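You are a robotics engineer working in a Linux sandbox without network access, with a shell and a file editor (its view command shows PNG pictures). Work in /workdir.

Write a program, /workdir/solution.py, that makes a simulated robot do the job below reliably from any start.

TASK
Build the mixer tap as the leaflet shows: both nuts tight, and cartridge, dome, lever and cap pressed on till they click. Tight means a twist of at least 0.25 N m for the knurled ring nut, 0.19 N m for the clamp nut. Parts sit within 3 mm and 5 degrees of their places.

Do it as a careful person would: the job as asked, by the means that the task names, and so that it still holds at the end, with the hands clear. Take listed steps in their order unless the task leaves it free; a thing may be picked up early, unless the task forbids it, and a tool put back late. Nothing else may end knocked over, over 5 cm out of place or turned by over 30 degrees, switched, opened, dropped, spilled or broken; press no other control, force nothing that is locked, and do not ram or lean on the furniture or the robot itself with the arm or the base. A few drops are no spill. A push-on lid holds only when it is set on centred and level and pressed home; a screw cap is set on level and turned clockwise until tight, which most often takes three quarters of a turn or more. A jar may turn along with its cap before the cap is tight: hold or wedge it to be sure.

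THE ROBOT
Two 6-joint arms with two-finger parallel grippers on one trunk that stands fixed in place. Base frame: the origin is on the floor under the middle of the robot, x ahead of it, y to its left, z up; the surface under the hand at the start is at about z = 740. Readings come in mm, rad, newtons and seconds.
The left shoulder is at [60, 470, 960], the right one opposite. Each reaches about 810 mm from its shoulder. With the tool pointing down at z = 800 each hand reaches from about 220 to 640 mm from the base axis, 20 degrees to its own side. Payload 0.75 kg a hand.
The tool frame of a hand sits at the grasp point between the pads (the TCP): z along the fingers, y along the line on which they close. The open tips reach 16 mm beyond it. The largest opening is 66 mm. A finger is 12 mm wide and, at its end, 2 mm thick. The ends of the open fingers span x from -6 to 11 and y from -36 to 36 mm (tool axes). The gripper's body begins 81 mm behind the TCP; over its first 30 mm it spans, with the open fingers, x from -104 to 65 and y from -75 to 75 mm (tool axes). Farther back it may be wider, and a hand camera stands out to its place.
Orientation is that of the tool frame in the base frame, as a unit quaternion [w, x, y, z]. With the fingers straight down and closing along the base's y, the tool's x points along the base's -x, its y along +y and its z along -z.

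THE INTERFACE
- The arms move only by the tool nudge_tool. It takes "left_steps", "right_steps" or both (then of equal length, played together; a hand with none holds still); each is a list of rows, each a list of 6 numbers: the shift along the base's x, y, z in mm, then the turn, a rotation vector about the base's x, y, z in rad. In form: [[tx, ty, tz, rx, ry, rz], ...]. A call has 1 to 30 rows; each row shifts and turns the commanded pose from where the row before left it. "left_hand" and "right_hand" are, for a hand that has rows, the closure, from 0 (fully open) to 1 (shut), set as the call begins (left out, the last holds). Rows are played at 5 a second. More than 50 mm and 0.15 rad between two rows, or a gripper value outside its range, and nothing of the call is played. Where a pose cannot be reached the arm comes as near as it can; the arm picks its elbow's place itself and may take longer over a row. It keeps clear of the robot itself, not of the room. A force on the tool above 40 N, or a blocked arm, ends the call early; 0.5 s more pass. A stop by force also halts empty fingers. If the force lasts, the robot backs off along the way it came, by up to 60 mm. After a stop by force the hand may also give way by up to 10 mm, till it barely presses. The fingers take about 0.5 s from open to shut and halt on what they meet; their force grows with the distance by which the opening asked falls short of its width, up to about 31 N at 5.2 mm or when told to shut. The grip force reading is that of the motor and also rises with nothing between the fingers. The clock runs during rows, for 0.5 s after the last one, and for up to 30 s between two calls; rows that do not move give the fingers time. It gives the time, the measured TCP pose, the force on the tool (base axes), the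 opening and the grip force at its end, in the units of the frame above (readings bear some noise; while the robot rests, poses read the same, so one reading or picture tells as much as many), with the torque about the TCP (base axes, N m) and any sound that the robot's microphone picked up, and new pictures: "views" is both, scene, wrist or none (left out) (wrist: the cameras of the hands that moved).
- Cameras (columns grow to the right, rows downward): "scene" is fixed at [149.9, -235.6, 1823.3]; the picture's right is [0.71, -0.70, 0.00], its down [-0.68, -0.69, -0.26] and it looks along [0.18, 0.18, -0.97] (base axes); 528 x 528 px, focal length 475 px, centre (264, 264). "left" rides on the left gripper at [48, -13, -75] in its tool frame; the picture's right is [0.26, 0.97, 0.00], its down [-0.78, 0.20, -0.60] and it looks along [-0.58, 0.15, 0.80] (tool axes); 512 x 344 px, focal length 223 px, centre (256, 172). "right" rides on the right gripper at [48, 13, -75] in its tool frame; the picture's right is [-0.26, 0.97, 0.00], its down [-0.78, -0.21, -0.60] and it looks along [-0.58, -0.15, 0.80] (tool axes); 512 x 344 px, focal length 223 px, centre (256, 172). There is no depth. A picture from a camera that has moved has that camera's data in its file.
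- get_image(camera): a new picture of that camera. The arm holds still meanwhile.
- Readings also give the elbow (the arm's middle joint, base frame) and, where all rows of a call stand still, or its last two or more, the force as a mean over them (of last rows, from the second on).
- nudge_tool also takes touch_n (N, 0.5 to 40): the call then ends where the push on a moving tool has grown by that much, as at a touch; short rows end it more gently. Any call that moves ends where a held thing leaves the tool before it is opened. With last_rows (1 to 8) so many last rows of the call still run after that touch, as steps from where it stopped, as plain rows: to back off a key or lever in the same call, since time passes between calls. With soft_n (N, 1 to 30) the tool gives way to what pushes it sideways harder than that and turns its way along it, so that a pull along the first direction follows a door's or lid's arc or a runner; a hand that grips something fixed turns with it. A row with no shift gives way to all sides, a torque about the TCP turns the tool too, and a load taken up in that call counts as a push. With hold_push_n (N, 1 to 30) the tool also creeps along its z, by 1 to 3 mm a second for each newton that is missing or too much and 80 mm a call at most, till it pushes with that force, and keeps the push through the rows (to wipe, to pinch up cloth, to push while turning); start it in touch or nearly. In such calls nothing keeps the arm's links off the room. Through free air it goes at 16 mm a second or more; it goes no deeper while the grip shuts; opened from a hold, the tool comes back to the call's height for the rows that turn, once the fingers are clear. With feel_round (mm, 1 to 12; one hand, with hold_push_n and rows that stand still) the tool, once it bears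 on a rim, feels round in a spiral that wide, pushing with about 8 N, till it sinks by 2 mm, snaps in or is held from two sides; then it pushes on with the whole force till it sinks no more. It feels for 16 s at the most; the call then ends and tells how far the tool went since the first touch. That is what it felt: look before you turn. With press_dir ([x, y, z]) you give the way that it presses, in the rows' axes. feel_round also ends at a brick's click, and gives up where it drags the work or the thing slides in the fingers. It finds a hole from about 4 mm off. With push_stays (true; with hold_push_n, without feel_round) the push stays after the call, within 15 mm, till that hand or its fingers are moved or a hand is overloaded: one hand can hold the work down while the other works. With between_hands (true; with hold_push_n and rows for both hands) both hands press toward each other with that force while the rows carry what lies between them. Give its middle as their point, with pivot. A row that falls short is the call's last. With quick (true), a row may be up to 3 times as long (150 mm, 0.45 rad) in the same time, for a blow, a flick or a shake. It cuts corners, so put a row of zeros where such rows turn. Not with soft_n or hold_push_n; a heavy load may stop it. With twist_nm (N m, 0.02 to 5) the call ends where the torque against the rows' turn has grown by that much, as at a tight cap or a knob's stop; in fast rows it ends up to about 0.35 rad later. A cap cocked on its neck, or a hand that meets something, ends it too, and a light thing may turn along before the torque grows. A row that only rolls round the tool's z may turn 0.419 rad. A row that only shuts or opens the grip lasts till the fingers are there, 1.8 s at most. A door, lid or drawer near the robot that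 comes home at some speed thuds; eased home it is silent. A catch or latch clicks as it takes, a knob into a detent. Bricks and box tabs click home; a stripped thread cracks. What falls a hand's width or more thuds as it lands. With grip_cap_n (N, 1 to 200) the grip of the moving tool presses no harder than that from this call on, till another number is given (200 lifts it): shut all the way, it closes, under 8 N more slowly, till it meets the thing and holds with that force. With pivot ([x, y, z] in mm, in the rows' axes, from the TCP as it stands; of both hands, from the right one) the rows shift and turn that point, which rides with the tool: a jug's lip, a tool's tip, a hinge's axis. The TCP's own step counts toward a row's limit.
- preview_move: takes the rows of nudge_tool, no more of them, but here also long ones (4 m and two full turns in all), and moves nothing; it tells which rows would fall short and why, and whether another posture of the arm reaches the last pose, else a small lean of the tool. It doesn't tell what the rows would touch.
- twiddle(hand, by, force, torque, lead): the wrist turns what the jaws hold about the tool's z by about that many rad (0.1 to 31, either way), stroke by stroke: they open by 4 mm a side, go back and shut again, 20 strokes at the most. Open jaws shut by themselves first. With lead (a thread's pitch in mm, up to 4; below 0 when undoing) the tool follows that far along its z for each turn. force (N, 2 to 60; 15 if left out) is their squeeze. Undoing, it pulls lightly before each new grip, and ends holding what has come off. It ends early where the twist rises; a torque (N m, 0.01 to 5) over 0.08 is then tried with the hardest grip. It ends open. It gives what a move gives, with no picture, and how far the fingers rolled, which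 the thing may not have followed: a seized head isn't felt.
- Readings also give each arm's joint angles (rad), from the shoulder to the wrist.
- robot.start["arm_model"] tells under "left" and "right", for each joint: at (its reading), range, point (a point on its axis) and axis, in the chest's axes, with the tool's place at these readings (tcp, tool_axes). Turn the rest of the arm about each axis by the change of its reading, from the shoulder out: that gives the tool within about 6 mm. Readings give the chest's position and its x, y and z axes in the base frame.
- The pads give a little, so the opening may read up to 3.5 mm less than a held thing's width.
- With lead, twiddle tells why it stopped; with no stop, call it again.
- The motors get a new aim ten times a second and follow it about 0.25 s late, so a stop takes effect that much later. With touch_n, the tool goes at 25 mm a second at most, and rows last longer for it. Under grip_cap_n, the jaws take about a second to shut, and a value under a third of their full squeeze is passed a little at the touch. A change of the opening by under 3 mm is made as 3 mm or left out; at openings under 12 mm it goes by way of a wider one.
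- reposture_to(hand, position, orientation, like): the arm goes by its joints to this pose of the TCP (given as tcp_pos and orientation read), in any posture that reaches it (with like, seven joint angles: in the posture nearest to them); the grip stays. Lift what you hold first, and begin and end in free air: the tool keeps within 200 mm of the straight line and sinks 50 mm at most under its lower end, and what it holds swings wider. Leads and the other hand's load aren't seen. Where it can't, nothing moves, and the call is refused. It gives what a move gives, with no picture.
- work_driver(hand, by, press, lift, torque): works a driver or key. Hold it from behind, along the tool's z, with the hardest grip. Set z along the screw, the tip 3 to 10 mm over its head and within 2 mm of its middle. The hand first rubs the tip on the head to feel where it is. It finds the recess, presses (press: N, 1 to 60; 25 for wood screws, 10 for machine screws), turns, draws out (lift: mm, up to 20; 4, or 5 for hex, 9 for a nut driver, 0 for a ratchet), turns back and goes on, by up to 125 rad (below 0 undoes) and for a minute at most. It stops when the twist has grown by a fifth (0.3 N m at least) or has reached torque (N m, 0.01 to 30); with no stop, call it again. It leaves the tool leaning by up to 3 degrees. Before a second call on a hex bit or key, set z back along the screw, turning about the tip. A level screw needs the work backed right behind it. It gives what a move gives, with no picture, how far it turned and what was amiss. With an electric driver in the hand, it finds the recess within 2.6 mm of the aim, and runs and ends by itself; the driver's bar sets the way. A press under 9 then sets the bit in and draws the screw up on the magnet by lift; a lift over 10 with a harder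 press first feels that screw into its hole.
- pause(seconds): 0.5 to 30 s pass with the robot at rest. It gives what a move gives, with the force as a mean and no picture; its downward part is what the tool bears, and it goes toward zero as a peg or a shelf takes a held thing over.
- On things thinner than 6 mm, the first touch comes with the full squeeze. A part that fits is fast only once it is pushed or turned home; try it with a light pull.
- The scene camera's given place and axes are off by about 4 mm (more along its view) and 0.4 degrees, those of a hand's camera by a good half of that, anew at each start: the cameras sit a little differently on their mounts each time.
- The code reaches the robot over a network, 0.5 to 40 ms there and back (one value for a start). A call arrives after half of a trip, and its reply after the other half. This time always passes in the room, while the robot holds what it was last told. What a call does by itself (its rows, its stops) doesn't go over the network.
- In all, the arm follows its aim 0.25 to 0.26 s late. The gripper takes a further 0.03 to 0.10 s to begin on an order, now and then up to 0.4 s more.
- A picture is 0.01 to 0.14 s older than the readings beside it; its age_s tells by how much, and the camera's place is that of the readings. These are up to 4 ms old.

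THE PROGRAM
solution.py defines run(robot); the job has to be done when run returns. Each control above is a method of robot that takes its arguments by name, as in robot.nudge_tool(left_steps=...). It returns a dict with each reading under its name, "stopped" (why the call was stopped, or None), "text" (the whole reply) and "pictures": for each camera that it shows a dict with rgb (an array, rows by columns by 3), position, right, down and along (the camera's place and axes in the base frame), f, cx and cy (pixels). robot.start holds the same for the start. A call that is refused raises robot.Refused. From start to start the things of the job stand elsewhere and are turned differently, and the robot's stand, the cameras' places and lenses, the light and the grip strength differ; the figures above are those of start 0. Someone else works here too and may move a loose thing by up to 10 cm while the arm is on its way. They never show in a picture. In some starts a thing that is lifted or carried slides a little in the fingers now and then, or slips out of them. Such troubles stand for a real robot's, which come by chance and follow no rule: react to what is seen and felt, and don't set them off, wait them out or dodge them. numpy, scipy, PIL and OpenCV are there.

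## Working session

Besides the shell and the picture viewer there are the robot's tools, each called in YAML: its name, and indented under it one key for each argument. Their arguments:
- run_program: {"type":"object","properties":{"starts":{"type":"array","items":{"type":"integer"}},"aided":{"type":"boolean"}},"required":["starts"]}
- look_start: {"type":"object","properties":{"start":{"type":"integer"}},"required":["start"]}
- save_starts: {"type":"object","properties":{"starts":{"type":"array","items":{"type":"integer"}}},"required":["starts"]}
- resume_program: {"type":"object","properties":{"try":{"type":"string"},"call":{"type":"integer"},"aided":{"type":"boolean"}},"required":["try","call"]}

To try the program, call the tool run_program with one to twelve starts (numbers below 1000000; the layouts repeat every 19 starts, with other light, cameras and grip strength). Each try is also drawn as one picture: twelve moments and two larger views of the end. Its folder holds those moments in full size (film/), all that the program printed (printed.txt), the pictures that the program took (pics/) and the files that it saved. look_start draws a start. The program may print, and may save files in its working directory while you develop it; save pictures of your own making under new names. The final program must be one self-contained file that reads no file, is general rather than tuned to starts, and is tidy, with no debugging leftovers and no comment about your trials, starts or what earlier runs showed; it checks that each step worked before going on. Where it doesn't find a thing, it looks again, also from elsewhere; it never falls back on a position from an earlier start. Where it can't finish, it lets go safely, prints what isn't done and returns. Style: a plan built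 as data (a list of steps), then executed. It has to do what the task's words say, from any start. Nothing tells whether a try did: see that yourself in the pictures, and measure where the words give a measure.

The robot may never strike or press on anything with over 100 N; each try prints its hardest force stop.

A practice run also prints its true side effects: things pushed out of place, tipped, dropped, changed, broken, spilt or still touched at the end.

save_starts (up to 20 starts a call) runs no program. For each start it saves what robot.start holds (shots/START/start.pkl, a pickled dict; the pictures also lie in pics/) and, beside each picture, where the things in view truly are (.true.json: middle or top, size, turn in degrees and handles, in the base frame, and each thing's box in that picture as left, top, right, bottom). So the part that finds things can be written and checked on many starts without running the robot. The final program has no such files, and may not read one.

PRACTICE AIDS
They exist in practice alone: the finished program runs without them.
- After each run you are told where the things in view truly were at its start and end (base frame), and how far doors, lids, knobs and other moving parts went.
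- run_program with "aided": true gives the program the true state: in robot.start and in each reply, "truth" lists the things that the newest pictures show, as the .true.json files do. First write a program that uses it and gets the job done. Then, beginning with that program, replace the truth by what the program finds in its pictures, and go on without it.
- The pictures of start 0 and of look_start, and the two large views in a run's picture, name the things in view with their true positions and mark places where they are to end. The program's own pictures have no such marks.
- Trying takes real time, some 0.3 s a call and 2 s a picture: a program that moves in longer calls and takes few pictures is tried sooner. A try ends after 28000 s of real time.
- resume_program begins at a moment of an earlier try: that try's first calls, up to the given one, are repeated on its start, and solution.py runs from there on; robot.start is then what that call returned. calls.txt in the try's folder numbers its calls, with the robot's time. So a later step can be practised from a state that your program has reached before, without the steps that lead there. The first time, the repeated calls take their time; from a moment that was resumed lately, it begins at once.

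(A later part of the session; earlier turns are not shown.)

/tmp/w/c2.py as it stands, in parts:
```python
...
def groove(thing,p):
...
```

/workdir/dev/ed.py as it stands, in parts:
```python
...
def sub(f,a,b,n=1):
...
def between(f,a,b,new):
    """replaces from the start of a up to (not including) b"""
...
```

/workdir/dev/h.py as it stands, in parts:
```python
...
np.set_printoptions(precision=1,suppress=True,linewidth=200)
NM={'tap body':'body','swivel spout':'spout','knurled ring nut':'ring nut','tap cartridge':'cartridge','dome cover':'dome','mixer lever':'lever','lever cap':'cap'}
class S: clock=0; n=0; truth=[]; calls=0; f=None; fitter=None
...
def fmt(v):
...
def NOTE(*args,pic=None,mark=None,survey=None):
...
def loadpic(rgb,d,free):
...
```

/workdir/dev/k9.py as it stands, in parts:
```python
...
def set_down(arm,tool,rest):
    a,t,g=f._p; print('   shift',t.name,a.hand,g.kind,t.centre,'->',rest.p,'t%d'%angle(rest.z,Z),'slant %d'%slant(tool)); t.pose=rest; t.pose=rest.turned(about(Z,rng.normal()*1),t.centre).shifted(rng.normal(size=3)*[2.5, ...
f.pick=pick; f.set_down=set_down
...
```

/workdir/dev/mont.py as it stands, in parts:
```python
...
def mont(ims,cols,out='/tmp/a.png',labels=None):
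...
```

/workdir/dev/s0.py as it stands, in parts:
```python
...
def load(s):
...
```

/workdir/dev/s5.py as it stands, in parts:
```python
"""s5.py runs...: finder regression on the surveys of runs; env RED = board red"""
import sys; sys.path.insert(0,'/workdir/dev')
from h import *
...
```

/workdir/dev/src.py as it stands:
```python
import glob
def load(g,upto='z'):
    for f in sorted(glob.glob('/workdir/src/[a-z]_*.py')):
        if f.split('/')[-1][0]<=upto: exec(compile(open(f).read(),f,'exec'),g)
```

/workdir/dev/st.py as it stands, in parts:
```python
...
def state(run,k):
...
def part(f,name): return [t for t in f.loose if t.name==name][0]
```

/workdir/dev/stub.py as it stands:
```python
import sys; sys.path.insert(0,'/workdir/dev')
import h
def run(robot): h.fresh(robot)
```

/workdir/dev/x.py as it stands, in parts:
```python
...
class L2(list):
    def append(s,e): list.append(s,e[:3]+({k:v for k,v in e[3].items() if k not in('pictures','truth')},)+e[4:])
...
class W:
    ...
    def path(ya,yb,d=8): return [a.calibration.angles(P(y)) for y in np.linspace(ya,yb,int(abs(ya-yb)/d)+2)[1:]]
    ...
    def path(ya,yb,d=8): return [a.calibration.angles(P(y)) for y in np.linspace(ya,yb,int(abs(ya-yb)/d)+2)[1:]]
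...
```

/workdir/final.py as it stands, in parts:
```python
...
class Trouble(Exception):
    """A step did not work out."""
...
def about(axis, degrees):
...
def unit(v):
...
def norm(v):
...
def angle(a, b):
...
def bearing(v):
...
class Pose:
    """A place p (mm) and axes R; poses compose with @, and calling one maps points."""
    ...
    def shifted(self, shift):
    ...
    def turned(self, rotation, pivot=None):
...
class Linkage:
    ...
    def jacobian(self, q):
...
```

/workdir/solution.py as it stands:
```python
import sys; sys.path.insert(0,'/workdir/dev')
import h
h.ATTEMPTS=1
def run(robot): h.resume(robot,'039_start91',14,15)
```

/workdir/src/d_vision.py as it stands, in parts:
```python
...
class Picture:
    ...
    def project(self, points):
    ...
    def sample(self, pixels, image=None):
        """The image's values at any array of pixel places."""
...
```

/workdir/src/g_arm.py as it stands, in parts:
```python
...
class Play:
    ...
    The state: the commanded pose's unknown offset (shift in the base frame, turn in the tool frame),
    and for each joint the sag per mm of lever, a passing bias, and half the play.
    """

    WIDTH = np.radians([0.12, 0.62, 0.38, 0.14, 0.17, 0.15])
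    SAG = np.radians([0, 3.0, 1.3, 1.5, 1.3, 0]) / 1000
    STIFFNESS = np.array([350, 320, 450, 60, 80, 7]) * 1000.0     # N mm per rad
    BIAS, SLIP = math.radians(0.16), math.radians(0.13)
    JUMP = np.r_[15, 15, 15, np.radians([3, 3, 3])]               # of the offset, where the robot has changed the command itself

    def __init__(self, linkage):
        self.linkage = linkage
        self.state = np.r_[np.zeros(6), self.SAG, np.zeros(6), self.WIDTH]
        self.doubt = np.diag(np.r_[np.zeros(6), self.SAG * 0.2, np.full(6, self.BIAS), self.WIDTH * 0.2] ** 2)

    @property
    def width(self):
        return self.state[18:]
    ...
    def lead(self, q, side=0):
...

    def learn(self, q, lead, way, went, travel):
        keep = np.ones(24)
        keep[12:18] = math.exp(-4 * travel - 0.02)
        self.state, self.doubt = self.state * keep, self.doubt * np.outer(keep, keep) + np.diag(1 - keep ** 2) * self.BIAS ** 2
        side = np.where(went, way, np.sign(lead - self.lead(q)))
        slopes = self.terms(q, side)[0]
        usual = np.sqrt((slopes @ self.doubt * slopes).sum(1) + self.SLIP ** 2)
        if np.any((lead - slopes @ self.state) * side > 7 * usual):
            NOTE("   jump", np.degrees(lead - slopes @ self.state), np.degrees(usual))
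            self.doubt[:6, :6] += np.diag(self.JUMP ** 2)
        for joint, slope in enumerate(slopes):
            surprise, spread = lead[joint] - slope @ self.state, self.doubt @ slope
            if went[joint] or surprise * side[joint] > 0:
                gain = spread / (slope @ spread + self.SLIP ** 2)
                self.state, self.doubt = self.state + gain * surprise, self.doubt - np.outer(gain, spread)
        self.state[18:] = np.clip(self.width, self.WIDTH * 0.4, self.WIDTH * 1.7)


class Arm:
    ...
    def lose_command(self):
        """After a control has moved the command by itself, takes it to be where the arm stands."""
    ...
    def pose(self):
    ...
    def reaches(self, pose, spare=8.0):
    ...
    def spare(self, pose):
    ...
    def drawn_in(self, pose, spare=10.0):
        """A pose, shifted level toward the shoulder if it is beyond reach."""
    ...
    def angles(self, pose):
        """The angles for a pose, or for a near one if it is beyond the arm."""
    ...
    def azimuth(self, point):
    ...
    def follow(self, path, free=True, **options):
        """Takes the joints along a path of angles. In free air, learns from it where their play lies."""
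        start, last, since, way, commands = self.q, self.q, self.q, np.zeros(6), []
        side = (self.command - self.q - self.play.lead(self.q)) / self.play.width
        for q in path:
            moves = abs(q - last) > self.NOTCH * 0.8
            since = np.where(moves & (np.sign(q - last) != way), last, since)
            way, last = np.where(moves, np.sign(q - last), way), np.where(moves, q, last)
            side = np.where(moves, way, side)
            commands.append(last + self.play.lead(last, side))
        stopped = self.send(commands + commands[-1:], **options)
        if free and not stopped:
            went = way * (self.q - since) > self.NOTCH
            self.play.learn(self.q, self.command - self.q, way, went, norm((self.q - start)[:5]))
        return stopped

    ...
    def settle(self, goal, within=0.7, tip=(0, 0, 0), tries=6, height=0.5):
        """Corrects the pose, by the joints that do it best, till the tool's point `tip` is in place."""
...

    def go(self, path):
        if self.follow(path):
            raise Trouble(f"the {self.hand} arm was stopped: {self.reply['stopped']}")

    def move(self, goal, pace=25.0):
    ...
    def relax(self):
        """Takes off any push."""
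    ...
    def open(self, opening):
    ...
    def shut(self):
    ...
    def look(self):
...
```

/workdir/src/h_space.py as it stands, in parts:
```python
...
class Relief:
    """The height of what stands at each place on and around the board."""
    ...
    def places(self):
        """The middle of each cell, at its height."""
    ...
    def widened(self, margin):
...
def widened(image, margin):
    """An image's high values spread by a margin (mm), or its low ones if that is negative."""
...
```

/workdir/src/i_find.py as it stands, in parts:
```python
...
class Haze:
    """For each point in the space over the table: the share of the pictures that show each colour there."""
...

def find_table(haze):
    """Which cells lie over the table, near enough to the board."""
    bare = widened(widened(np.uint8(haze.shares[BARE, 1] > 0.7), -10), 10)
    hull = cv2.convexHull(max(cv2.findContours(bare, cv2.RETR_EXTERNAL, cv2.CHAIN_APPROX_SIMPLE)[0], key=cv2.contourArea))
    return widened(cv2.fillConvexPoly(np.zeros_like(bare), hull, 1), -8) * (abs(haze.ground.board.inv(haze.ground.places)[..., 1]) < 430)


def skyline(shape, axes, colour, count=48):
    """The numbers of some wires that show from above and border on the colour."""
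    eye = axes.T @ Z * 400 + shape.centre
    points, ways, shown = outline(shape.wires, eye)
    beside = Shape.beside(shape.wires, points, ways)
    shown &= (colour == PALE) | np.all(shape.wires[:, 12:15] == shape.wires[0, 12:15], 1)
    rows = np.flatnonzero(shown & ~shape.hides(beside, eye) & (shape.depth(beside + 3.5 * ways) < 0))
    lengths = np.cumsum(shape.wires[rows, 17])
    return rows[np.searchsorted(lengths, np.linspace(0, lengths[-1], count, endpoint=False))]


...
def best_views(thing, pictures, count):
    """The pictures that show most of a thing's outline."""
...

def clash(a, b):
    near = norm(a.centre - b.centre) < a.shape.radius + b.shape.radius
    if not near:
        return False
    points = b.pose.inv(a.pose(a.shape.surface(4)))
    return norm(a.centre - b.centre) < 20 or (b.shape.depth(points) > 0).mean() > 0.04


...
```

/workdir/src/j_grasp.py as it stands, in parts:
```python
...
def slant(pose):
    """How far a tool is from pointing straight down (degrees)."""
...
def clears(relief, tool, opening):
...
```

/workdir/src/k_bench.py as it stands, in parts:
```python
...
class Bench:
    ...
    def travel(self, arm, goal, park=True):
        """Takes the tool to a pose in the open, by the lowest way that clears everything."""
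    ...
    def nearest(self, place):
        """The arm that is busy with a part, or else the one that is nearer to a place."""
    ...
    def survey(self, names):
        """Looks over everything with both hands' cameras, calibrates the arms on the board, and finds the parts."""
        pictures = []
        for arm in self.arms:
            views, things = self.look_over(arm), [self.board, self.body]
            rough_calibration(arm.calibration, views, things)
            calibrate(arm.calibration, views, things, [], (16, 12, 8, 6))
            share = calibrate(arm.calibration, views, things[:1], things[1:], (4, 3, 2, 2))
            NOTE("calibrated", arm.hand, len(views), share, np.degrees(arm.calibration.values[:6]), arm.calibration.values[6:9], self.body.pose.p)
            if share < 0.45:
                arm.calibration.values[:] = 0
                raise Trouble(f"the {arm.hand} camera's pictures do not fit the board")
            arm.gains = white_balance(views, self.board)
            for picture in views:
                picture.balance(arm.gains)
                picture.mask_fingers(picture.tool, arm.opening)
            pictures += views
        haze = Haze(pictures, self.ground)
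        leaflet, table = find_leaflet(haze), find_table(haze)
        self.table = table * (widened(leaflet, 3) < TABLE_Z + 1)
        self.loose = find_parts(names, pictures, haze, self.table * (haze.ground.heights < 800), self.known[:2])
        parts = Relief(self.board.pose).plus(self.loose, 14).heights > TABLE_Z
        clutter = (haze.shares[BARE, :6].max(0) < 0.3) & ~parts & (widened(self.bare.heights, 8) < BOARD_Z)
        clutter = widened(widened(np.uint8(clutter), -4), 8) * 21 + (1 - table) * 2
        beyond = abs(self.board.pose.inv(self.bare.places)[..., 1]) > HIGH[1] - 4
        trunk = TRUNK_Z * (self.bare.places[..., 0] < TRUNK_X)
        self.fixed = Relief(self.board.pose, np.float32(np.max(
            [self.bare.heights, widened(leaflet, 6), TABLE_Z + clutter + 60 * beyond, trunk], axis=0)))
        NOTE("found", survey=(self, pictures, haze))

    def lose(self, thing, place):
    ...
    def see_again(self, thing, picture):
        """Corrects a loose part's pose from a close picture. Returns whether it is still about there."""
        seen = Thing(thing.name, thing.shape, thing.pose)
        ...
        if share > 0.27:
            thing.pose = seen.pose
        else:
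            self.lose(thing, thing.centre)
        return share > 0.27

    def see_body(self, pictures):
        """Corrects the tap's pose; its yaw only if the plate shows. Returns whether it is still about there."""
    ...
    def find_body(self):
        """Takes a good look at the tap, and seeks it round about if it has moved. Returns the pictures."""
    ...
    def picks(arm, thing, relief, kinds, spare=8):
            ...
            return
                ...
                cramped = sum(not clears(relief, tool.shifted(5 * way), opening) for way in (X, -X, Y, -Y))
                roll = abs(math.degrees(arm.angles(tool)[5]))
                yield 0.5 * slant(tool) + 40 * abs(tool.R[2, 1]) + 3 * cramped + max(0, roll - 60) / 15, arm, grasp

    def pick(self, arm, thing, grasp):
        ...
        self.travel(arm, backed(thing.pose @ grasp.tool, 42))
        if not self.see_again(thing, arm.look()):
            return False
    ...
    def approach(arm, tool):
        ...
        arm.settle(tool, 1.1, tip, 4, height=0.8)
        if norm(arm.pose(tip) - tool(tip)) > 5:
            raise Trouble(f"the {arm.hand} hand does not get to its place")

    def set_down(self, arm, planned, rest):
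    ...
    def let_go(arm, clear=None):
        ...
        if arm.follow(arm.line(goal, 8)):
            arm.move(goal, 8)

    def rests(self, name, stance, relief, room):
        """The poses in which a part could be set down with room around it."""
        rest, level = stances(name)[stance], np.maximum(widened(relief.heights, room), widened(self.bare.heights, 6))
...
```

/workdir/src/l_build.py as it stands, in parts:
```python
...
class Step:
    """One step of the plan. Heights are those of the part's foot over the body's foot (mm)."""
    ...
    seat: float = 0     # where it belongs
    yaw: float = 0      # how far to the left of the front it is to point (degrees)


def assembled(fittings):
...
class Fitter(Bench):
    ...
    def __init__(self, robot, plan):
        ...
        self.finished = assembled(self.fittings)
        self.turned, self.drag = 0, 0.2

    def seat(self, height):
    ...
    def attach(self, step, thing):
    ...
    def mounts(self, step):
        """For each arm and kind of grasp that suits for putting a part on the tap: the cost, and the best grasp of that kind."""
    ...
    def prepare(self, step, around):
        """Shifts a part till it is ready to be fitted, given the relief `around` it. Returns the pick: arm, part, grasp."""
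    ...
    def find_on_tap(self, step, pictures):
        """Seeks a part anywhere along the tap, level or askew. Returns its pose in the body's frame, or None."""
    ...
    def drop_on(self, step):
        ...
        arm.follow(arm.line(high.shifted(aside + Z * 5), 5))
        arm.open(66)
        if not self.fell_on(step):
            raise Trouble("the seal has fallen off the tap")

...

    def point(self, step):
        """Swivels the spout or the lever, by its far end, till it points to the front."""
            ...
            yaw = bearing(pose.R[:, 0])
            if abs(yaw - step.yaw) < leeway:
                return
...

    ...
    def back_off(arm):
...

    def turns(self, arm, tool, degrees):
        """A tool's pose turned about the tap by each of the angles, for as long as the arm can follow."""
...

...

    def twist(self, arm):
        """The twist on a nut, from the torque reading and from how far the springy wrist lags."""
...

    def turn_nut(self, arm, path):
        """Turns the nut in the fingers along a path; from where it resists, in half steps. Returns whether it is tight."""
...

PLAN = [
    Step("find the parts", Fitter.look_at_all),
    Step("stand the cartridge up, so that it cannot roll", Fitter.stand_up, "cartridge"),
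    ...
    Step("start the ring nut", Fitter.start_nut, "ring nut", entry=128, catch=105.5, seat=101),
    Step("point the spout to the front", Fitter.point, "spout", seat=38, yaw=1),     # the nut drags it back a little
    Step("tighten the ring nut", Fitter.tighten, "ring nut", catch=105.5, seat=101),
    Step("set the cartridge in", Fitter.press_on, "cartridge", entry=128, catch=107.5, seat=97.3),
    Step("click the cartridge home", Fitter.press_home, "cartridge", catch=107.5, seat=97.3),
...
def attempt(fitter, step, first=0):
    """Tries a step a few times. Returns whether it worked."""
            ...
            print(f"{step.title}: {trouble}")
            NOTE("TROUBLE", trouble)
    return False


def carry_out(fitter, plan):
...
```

```bash
cd /workdir; cp -r src /tmp/src_039; cat dev/ed.py; cat > /tmp/e1.py <<'E'
import sys; sys.path.insert(0,'/workdir/dev')
from ed import *
# table mask
between('i','def find_table(haze):','def skyline(','''def find_table(haze):
    """Which cells lie over the table."""
    bare = widened(widened(np.uint8(haze.shares[BARE, 1] > 0.7), -10), 10)
    patches = cv2.findContours(bare, cv2.RETR_EXTERNAL, cv2.CHAIN_APPROX_SIMPLE)[0]
    hull = cv2.convexHull(np.concatenate([patch for patch in patches if cv2.contourArea(patch) > 1000]))
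    return widened(cv2.fillConvexPoly(np.zeros_like(bare), hull, 1), -8)


''')
sub('k','''        self.table = table * (widened(leaflet, 3) < TABLE_Z + 1)
''','''        aside = abs(self.board.pose.inv(self.bare.places)[..., 1])
        self.table = table * (widened(leaflet, 3) < TABLE_Z + 1) * (aside < 430)
''')
between('k','        clutter = widened(widened(np.uint8(clutter)','        NOTE("found"','''        clutter = widened(widened(clutter * np.uint8(table | (aside > 380)), -4), 8) * 21 + (1 - table) * 2 + 60 * (aside > HIGH[1] - 4)
        trunk = TRUNK_Z * (self.bare.places[..., 0] < TRUNK_X + max(arm.calibration.values[6] for arm in self.arms))
        self.fixed = Relief(self.board.pose, np.float32(np.max([self.bare.heights, widened(leaflet, 6), TABLE_Z + clutter, trunk], axis=0)))
''')
# the cap's hollow
sub('i','def clash(a, b):','''def right_way_up(cap, picture):
    """The cap's pose, turned over if the face that shows is not the one expected. The hollow one has a dark groove."""
    eye = cap.pose.inv(picture.camera.p)
    spokes = np.array([about(Z, k) @ X for k in range(0, 360, 15)])[:, None] * np.arange(6, 10.6, 0.5)[:, None]
    light = np.log(picture.sample(picture.project(cap.pose(spokes + Z * 10.5 * (eye[2] > 0)))).sum(-1) + 10)
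    hollow = np.median(light[:, 7:].mean(1) - light[:, :6].min(1)) > 0.22
    return cap.pose @ Pose(Z * 10.5, about(X, 180)) if abs(unit(eye)[2]) > 0.6 and hollow == (eye[2] > 0) else cap.pose


def clash(a, b):''')
sub('k','''            thing.pose = seen.pose
        else:
            self.lose(thing''','''            thing.pose = right_way_up(seen, picture) if thing.name == "cap" else seen.pose
        else:
            self.lose(thing''')
# open after letting go
sub('k','''            arm.move(goal, 8)

''','''            arm.move(goal, 8)
        arm.open(66)

''')
sub('k','''        arm.open(66)
        self.see_again(thing, arm.look())''','''        self.see_again(thing, arm.look())''')
sub('k','''3 * cramped + max(0, roll - 60) / 15, arm, grasp''','''3 * cramped + max(0, roll - 60) / 15 + stretched, arm, grasp''')
sub('k','''                roll = abs(math.degrees(arm.angles(tool)[5]))
''','''                roll, stretched = abs(math.degrees(arm.angles(tool)[5])), max(0, 18 - arm.spare(tool)) * 0.8
''')
# play
sub('g','''    JUMP = np.r_[15, 15, 15, np.radians([3, 3, 3])]               # of the offset, where the robot has changed the command itself
''','')
between('g','        usual = np.sqrt(','        for joint, slope in','')
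sub('g','''    def learn(self''','''    def explains(self, q, lead):
        """Whether a lead is about what sag and play allow. If not, the robot has changed the command by itself."""
        beyond = lead - self.lead(q)
        return norm(self.linkage.jacobian(q)[:3] @ (beyond - np.clip(beyond, -self.width, self.width))) < 13

    def learn(self''')
sub('g','''            went = way * (self.q - since) > self.NOTCH
            self.play.learn(self.q, self.command - self.q, way, went, norm((self.q - start)[:5]))
''','''            if self.play.explains(self.q, self.command - self.q):
                went = way * (self.q - since) > self.NOTCH
                self.play.learn(self.q, self.command - self.q, way, went, norm((self.q - start)[:5]))
            else:
                NOTE("   jump", np.degrees(self.command - self.q - self.play.lead(self.q)), self.force)
                self.lose_command()
''')
E
python3 /tmp/e1.py; diff -r /tmp/src_039 src | grep -c '^[<>]'; cat dev/s5.py dev/all.sh
```

```text
import glob
def sub(f,a,b,n=1):
    f=glob.glob('/workdir/src/%s_*.py'%f)[0]; s=open(f).read(); assert s.count(a)>=1,(f,a); assert n!=1 or s.count(a)==1,('many',f,a); open(f,'w').write(s.replace(a,b))
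def between(f,a,b,new):
    """replaces from the start of a up to (not including) b"""
    f=glob.glob('/workdir/src/%s_*.py'%f)[0]; s=open(f).read(); i=s.index(a); j=s.index(b,i+1) if b else len(s); open(f,'w').write(s[:i]+new+s[j:])
53
"""s5.py runs...: finder regression on the surveys of runs; env RED = board red"""
import sys; sys.path.insert(0,'/workdir/dev')
from h import *
NAMES=[s.part for s in PLAN if s.entry]
if 'RED' in os.environ: BOARD_COLOUR[0]=int(os.environ['RED'])
for run in sys.argv[1:]:
    d=glob.glob('/workdir/runs/'+run.replace('_','_start'))[0]; t0=time.process_time()
    pics=[loadpic(*x) for x in pickle.load(open(d+'/notes/001.pkl','rb'))]; f=pickle.load(open(d+'/m1.pkl','rb'))
    for t in f.loose: t.shape=SHAPES[t.name]
    m0=resource.getrusage(0).ru_maxrss/1024; haze=Haze(pics,f.ground); m1=resource.getrusage(0).ru_maxrss/1024; OPTIONS.clear()
    found=find_parts(NAMES,pics,haze,f.table*(haze.ground.heights<800),f.known[:2]); out=[]
    for t in found:
        old=[u for u in f.loose if u.name==t.name and norm(u.centre-t.centre)<4 and angle(u.pose.z,t.pose.z)<8]
        sh=[o[0] for o in OPTIONS if o[2] is t][0]
        rival=max([o[0] for o in OPTIONS if o[2].name==t.name and all(norm(o[2].centre-g.centre)>15 for g in found)]+[0])
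        if not old: out.append('NEW %s %s t%d %.2f'%(t.name,fmt(t.centre),angle(t.pose.z,Z),sh))
        elif t.name not in COLOURS or sh<.6 or rival>.3: out.append('%s %d/%d'%(t.name[:6],sh*100,rival*100))
    print(run,len(found),'; '.join(out),'| cpu %d rss %d %d %d'%(time.process_time()-t0,m0,m1,resource.getrusage(0).ru_maxrss/1024),flush=True); del haze,pics
# usage: all.sh script starts...
export OMP_NUM_THREADS=1 OPENBLAS_NUM_THREADS=1; sc=$1; shift; A=();B=();k=0
for s in "$@"; do if ((k%2)); then A+=($s); else B+=($s); fi; k=$((k+1)); done
python3 /workdir/dev/$sc ${A[@]} > /tmp/o2 2>&1 & python3 /workdir/dev/$sc ${B[@]} 2>&1; wait; cat /tmp/o2
```

```bash
cd /workdir; cat > dev/s6.py <<'E'
"""s6.py runs...: reruns the end of the survey (table, leaflet, parts, fixed) on saved pictures; saves /tmp/w/fx_RUN.pkl and a map"""
import sys; sys.path.insert(0,'/workdir/dev')
from st import *
import h
NAMES=[s.part for s in PLAN if s.entry]
for run in sys.argv[1:]:
    d=glob.glob('/workdir/runs/'+run.replace('_','_start'))[0]
    pics=[loadpic(*x) for x in pickle.load(open(d+'/notes/001.pkl','rb'))]; f=state(run,1); old=f.loose
    f.take_stock(NAMES,pics) if False else None
    haze=Haze(pics,f.ground); table=find_table(haze)
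    im=np.stack([haze.shares[BARE,1]*160]*3,-1)+(1-table[...,None])*[0,0,90]
    cv2.imwrite('/tmp/w/tb_%s.png'%run,np.clip(im,0,255).astype(np.uint8)[::-1,::-1][::2,::2])
    bare = widened(widened(np.uint8(haze.shares[BARE, 1] > 0.7), -10), 10)
    print(run,sorted([int(cv2.contourArea(c)) for c in cv2.findContours(bare, cv2.RETR_EXTERNAL, cv2.CHAIN_APPROX_SIMPLE)[0]])[::-1][:6],flush=True)
E
time bash dev/all.sh s6.py 035_38 035_40 035_41 035_44 035_49 036_57 036_61 036_65 036_66 036_67 036_68 036_69 036_70 039_77 039_81 039_82 039_83 039_84 039_90 039_91 039_92 039_93 039_94; cd dev; python3 -c "
from mont import *; import glob
fs=sorted(glob.glob('/tmp/w/tb_*.png')); mont([cv2.imread(f)[...,::-1] for f in fs],6,labels=[f[-10:-4] for f in fs])"
```

```text
035_38 [92758]
035_41 [76379, 170, 99]
035_49 [95804]
036_61 [73571, 91]
036_66 [78498, 341, 127, 120]
036_68 [95541]
036_70 [77209, 117, 101]
039_81 [81846]
039_83 [56990, 6794, 973, 468, 293, 246]
039_90 [77082, 249, 109]
039_92 [78174, 138, 114]
039_94 [73771, 600, 91, 84]
035_40 [72702, 1685]
035_44 [80437, 139]
036_57 [92877, 74]
036_65 [75902, 183]
036_67 [76058]
036_69 [72164]
039_77 [96015]
039_82 [78881, 196]
039_84 [92564]
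039_91 [73854, 354, 244, 182, 175]
039_93 [76508]
real	1m20.374s
user	2m27.276s
sys	0m2.393s
```

View /tmp/a.png

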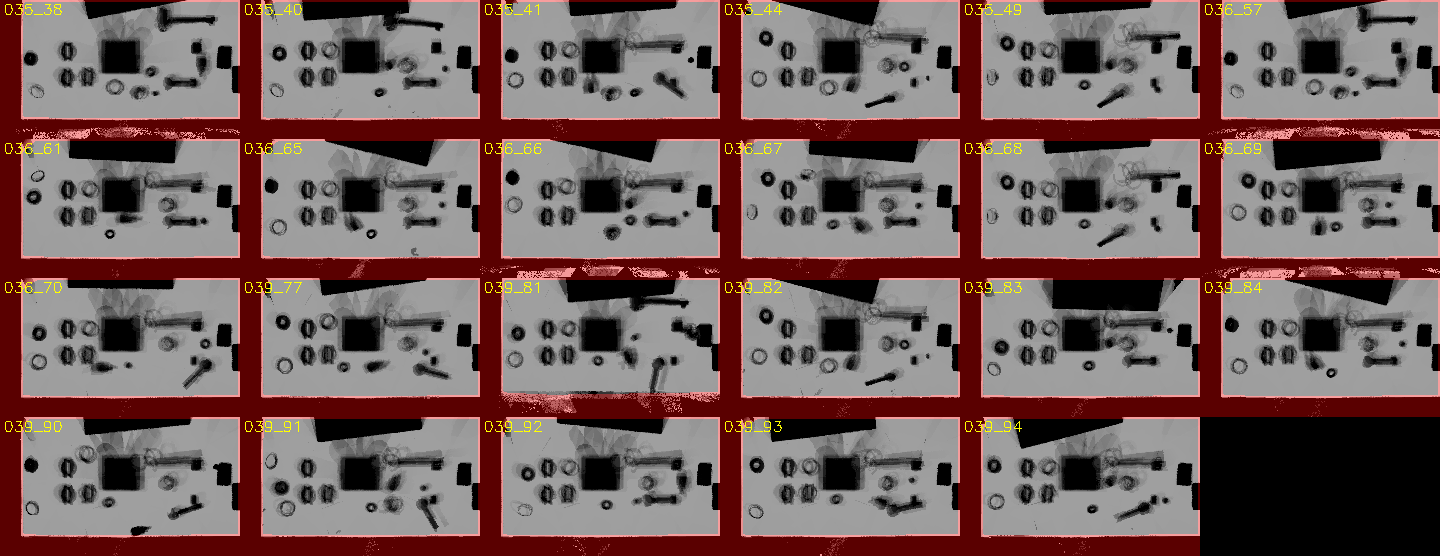

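```bash
cd /workdir; cat > /tmp/e2.py <<'E'
import sys; sys.path.insert(0,'/workdir/dev')
from ed import *
between('i','    hull = cv2.convexHull(np.concatenate([patch','    return widened(cv2.fillConvexPoly','''    patches = [patch for patch in patches if cv2.contourArea(patch) > 1000 and LOW[0] + patch[:, 0, 1].max() * Relief.CELL > 0]
    hull = cv2.convexHull(np.concatenate(patches))
''')
sub('l','''    yaw: float = 0      # how far to the left of the front it is to point (degrees)
''','''    yaw: float = 0      # how far to the left of the front it is to point (degrees)
    remedy: tuple = ()  # the steps to take if it fails, before it is tried again
''')
between('l','    def point(self, step):','            if abs(yaw - step.yaw) < leeway:','''    def heading(self, step):
        """How far to the left of the front the spout or the lever points."""
        pose = self.find_on_tap(step, self.find_body())
        if pose is None:
            raise Trouble(f"the {step.part} is not seen on the tap")
        return bearing(pose.R[:, 0])

    def check_heading(self, step):
        if abs(self.heading(step)) > 2:
            raise Trouble(f"the {step.part} has turned along with its nut")

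    def point(self, step):
        """Swivels the spout or the lever, by its far end, till it points to the front."""
        for leeway in (0.8, 1.1, 1.5, 2):
            yaw = self.heading(step)
''')
between('l','    def turns(self, arm, tool, degrees):','    def twist(self, arm):','''    def turns(self, arm, tool, degrees, spare=10):
        """A tool's pose turned about the tap by each of the angles, for as long as the arm can follow."""
        poses = []
        for pose in (tool.turned(about(Z, k), self.body.pose.p) for k in degrees):
            jump = poses and abs(arm.angles(pose) - arm.angles(poses[-1])).max() > 1
            if jump or not (arm.reaches(pose, spare) and clears(self.fixed, pose, 66)):
                break
            poses.append(pose)
        return poses

    def stroke(self, step, arm):
        """The tool's poses, 6 degrees apart, for a long clockwise stroke on a nut. A nearly straight arm is less exact."""
        height, options = max(step.seat, step.catch - self.turned / 360 * self.PITCH), []
        for lean, spare in itertools.product(range(0, 36, 5), (19, 10)):
            tool = Pose(self.seat(height + 1.5).p) @ PINCHES[step.part][0].tool(arm.azimuth(self.body.pose.p), lean)
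            poses = self.turns(arm, tool, range(0, 145, 6), spare)[::-1] + self.turns(arm, tool, range(0, -145, -6), spare)[1:]
            options.append((min(len(poses), 19) - lean / 8 + spare, poses))
        poses = max(options, key=lambda option: option[0])[1]
        if len(poses) < 5:
            raise Trouble("the tap is out of reach")
        return poses

    def reach_for_nut(self, step):
        """Brings an open hand down round a nut. Returns the arm."""
        self.find_body()
        arm = self.nearest(self.body.pose.p)
        poses = self.stroke(step, arm)
        self.travel(arm, arm.drawn_in(poses[len(poses) // 2].shifted(Z * 50)))
        self.see_body([arm.look()])
        poses = self.stroke(step, arm)
        self.approach(arm, poses[len(poses) // 2])
        return arm

    @staticmethod
    def grip_nut(step, arm, poses):
        """Swings the open hand back to the start of a stroke, and shuts it. Returns the stroke's angles."""
        now = min(range(len(poses)), key=lambda k: poses[k].gap(arm.pose)[1])
        arm.go([arm.angles(pose) for pose in poses[now::-2] + poses[:1]])
        arm.settle(poses[0], 0.9, Z * 12, 7, height=0.6)
        arm.check_place(poses[0], 3.5)
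        arm.shut()
        if abs(arm.opening - PINCHES[step.part][0].width) > 3.5:
            raise Trouble(f"the fingers closed to {arm.opening:.0f} mm on the {step.part}")
        return [arm.angles(pose) for pose in poses]

    def tighten(self, step):
        """Turns a nut stroke by stroke till it is tight."""
        arm, expected = self.reach_for_nut(step), (step.catch - step.seat) / self.PITCH * 360
        while self.turned < 2 * expected:
            if self.turn_nut(arm, self.grip_nut(step, arm, self.stroke(step, arm))):
                self.back_off(arm)
                if self.turned < 0.55 * expected:
                    raise Trouble(f"the {step.part} jams on its thread")
                return
            arm.relax()
            arm.open(66)
            self.see_body([arm.look()])
        raise Trouble(f"the {step.part} does not get tight")

    def slacken(self, step):
        arm = self.reach_for_nut(step)
        path = self.grip_nut(step, arm, self.stroke(step, arm)[::-1])[:10]
        arm.follow(path, free=False)
        self.turned -= 6 * len(path)
        self.back_off(arm)

''')
sub('k','''        if norm(arm.pose(tip) - tool(tip)) > 5:
            raise Trouble(f"the {arm.hand} hand does not get to its place")
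''','''        arm.check_place(tool, 5)
''')
sub('g','''    def go(self, path):''','''    def check_place(self, goal, within):
        if norm(self.pose(Z * TIP) - goal(Z * TIP)) > within:
            raise Trouble(f"the {self.hand} hand does not get to its place")

    def go(self, path):''')
sub('l','''PLAN = [
''','''TIGHTEN_RING_NUT = Step("tighten the ring nut", Fitter.tighten, "ring nut", catch=105.5, seat=101)
POINT_SPOUT_AGAIN = (
    Step("slacken the ring nut", Fitter.slacken, "ring nut", catch=105.5, seat=101),
    Step("point the spout to the front", Fitter.point, "spout", seat=38, yaw=1),
    TIGHTEN_RING_NUT)
PLAN = [
''')
sub('l','''seat=38, yaw=1),     # the nut drags it back a little
    Step("tighten the ring nut", Fitter.tighten, "ring nut", catch=105.5, seat=101),
''','''seat=38, yaw=2.6),     # the nut drags it back
    TIGHTEN_RING_NUT,
    Step("check the spout's heading", Fitter.check_heading, "spout", seat=38, remedy=POINT_SPOUT_AGAIN),
''')
sub('l','''            NOTE("TROUBLE", trouble)
''','''            NOTE("TROUBLE", trouble)
        if not all(attempt(fitter, other) for other in step.remedy):
            break
''')
E
python3 /tmp/e2.py
cd /tmp/w; export OMP_NUM_THREADS=1 OPENBLAS_NUM_THREADS=1; cat > t3.py <<'E'
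import sys; sys.path.insert(0,'/workdir/dev')
from st import *
for run in ('039_77','039_81','039_82','039_92','039_93','039_94','039_91','036_57'):
    f=state(run,10); a=f.nearest(f.body.pose.p); out=[]
    for s in (PLAN[10],PLAN[15]):
        t0=time.time(); p=f.stroke(s,a); out.append('%s n%d lean %d spare %d %.2fs'%(a.hand,len(p),slant(p[0]),min(map(a.spare,p)),time.time()-t0))
    print(run,f.body.pose.p,out)
E
python3 t3.py
```

```text
039_77 [ 488.9 -108.7  756. ] ['right n49 lean 0 spare 25 0.28s', 'right n49 lean 0 spare 21 0.27s']
039_81 [402.7 -32.3 756. ] ['right n49 lean 0 spare 53 0.43s', 'right n49 lean 0 spare 49 0.41s']
039_82 [482.7 -44.3 756. ] ['right n19 lean 19 spare 21 0.14s', 'right n20 lean 24 spare 20 0.12s']
039_92 [482.2 -46.4 756. ] ['right n21 lean 19 spare 21 0.15s', 'right n20 lean 19 spare 19 0.14s']
039_93 [ 487.2 -143.9  756. ] ['right n49 lean 0 spare 51 0.37s', 'right n49 lean 0 spare 47 0.39s']
039_94 [493.6 -28.7 756. ] ['right n19 lean 14 spare 19 0.18s', 'right n20 lean 19 spare 20 0.17s']
039_91 [483.9  -1.5 756. ] ['right n19 lean 34 spare 20 0.12s', 'right n17 lean 34 spare 26 0.10s']
036_57 [435.2 -52.  756. ] ['right n49 lean 0 spare 22 0.35s', 'right n29 lean 4 spare 20 0.30s']
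```

```bash
cd /workdir; cat > /tmp/e3.py <<'E'
import sys; sys.path.insert(0,'/workdir/dev')
from ed import *
sub('l','options.append((min(len(poses), 19) - lean / 8 + spare, poses))','options.append(((len(poses) > 4) * (min(len(poses), 19) - lean / 8 + spare), poses))')
sub('l','''        if abs(self.heading(step)) > 2:
''','''        if abs(self.heading(step)) > self.leeway:
            self.leeway += 0.8
''')
sub('l','''        self.turned, self.drag = 0, 0.2
''','''        self.turned, self.drag, self.leeway = 0, 0.2, 2.0
''')
E
python3 /tmp/e3.py; cp dev/stub.py solution.py; cd /tmp/w; export OMP_NUM_THREADS=1 OPENBLAS_NUM_THREADS=1; cat > t4.py <<'E'
import sys; sys.path.insert(0,'/workdir/dev')
from st import *
import h
# redo the end of the survey on saved pictures, then plan the whole job offline
run=sys.argv[1]; d=glob.glob('/workdir/runs/'+run.replace('_','_start'))[0]
pics=[loadpic(*x) for x in pickle.load(open(d+'/notes/001.pkl','rb'))]; f=state(run,1); self=f; names=[s.part for s in PLAN if s.entry]; pictures=pics
import inspect,textwrap
srcs=open('/workdir/src/k_bench.py').read(); body=srcs[srcs.index('        haze = Haze(pictures, self.ground)\n        leaflet'):srcs.index('        NOTE("found"')]
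exec(textwrap.dedent(body),globals())
print([(t.name,fmt(t.centre),int(angle(t.pose.z,Z))) for t in f.loose if t.name in('cap','cartridge')],len(f.loose))
cap=part(f,'cap'); v=best_views(cap,pics,1)[0]; cap.pose=right_way_up(cap,v); print('cap tilt',angle(cap.pose.z,Z))
rng=np.random.default_rng(0)
def pick(arm,thing,grasp): f._p=(arm,thing,grasp); return True
def set_down(arm,tool,rest):
    a,t,g=f._p; print('   shift',t.name,a.hand,g.kind,t.centre,'->',rest.p,'t%d'%angle(rest.z,Z),'slant %d'%slant(tool)); t.pose=rest; t.pose=rest.turned(about(Z,rng.normal()*1),t.centre).shifted(rng.normal(size=3)*[2.5,2.5,0])
f.pick=pick; f.set_down=set_down
for s in PLAN[1:]:
    t0=time.time()
    try:
        if s.action in (Fitter.stand_up,Fitter.make_room): s.action(f,s)
        elif s.entry:
            a,t,g=f.prepare(s,f.relief); m=f.mounts(s)[a,g.kind][1]
            print(s.part,a.hand,g.kind,'sp %d'%a.spare(t.pose@g.tool),'%.1fs'%(time.time()-t0),end='; '); f.attach(s,t)
    except Trouble as e: print('TROUBLE',e)
print()
E
(python3 t4.py 039_90 > o1 2>&1 &  python3 t4.py 039_83 > o2 2>&1; wait; cat o1 o2)
```

```text
[('cartridge', '[261.3 -168.1 757.3]', 90), ('cap', '[517.5 -480.2 746.0]', 0)] 12
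cap tilt 179.9990396469541
   shift cartridge right (1, 55, 0) [ 261.3 -168.1  757.3] -> [ 303.5 -158.7  740. ] t0 slant 54
base seal right (0, 5, 0) sp 21 0.5s;    shift base ring left (0, 25, 0) [552.4  36.7 761.3] -> [290.4  21.3 740. ] t0 slant 25
base ring right (0, 5, 0) sp 67 1.2s;    shift slide ring left (0, 0, 0) [402.7 111.1 766.6] -> [289.9 105.2 740. ] t0 slant 0
slide ring right (0, 15, 0) sp 33 1.8s; spout right (0, -10, 270) sp 35 0.1s;    shift slide ring left (0, 0, 0) [503.1 111.5 766.6] -> [289.9 105.2 740. ] t0 slant 0
slide ring right (0, 15, 0) sp 33 1.3s;    shift ring nut left (0, -20, 0) [349.2 247.1 754.3] -> [289.7 129.2 740. ] t0 slant 19
ring nut right (0, -20, 0) sp 24 1.3s; cartridge right (0, 5, 0) sp 211 0.5s;    shift clamp nut left (0, -25, 0) [512.7 254.7 762.8] -> [301.9 105.3 740. ] t0 slant 24
clamp nut right (0, 15, 0) sp 24 1.3s; limiter ring right (0, 5, 0) sp 58 0.5s; dome right (0, 5, 0) sp 169 0.7s;    shift lever right (0, -15, 315) [ 338.2 -330.2  762.4] -> [ 308.7 -323.2  740. ] t0 slant 15
lever right (0, -5, 210) sp 305 1.1s;    shift cap right (0, 145, 0) [ 517.5 -480.2  744.5] -> [ 455.8 -406.7  768. ] t90 slant 54
   shift cap right (0, 55, 0) [ 461.6 -412.2  768. ] -> [ 461.1 -409.7  756. ] t0 slant 54
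cap right (0, -10, 0) sp 166 2.7s; 
[('cap', '[523.7 -468.9 746.1]', 0), ('cartridge', '[467.9 -226.1 780.1]', 0)] 12
cap tilt 179.6520568145661
base seal right (0, 0, 0) sp 18 0.5s;    shift base ring left (0, 15, 0) [521.8  14.7 761.4] -> [308.8   9.8 740. ] t0 slant 15
base ring right (0, 0, 0) sp 53 1.2s;    shift slide ring left (0, 0, 0) [521.6  99.7 766.6] -> [320.4  93.8 740. ] t0 slant 0
slide ring right (0, 15, 0) sp 20 1.4s;    shift limiter ring right (0, 0, 0) [ 378.7 -141.2  760.1] -> [ 393.7 -217.9  756. ] t0 slant 0
spout right (0, -5, 270) sp 55 0.1s;    shift slide ring left (0, 0, 0) [421.3  99.4 766.7] -> [320.4  93.8 740. ] t0 slant 0
slide ring right (0, 15, 0) sp 19 1.3s;    shift ring nut left (0, -20, 0) [369.3 227.6 756. ] -> [320.3 117.8 740. ] t0 slant 19
ring nut right (0, -25, 0) sp 31 1.1s; cartridge right (0, 5, 0) sp 141 0.7s;    shift clamp nut left (0, 0, 0) [451.1 196.4 769. ] -> [320.4  93.8 740. ] t0 slant 0
clamp nut right (0, 15, 0) sp 22 1.8s; limiter ring right (0, 5, 0) sp 198 0.7s; dome right (0, 5, 0) sp 180 0.8s; lever right (0, -5, 195) sp 224 0.9s;    shift cap right (0, 180, 0) [ 523.7 -468.9  744.6] -> [ 574.8 -481.1  750.5] t179 slant 0
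   shift cap right (0, 145, 0) [ 575.  -483.   744.5] -> [ 498.1 -377.7  768. ] t90 slant 54
   shift cap right (0, 55, 0) [ 502.9 -376.   768. ] -> [ 502.3 -373.4  756. ] t0 slant 55
cap right (0, 5, 0) sp 167 22.2s; 
```

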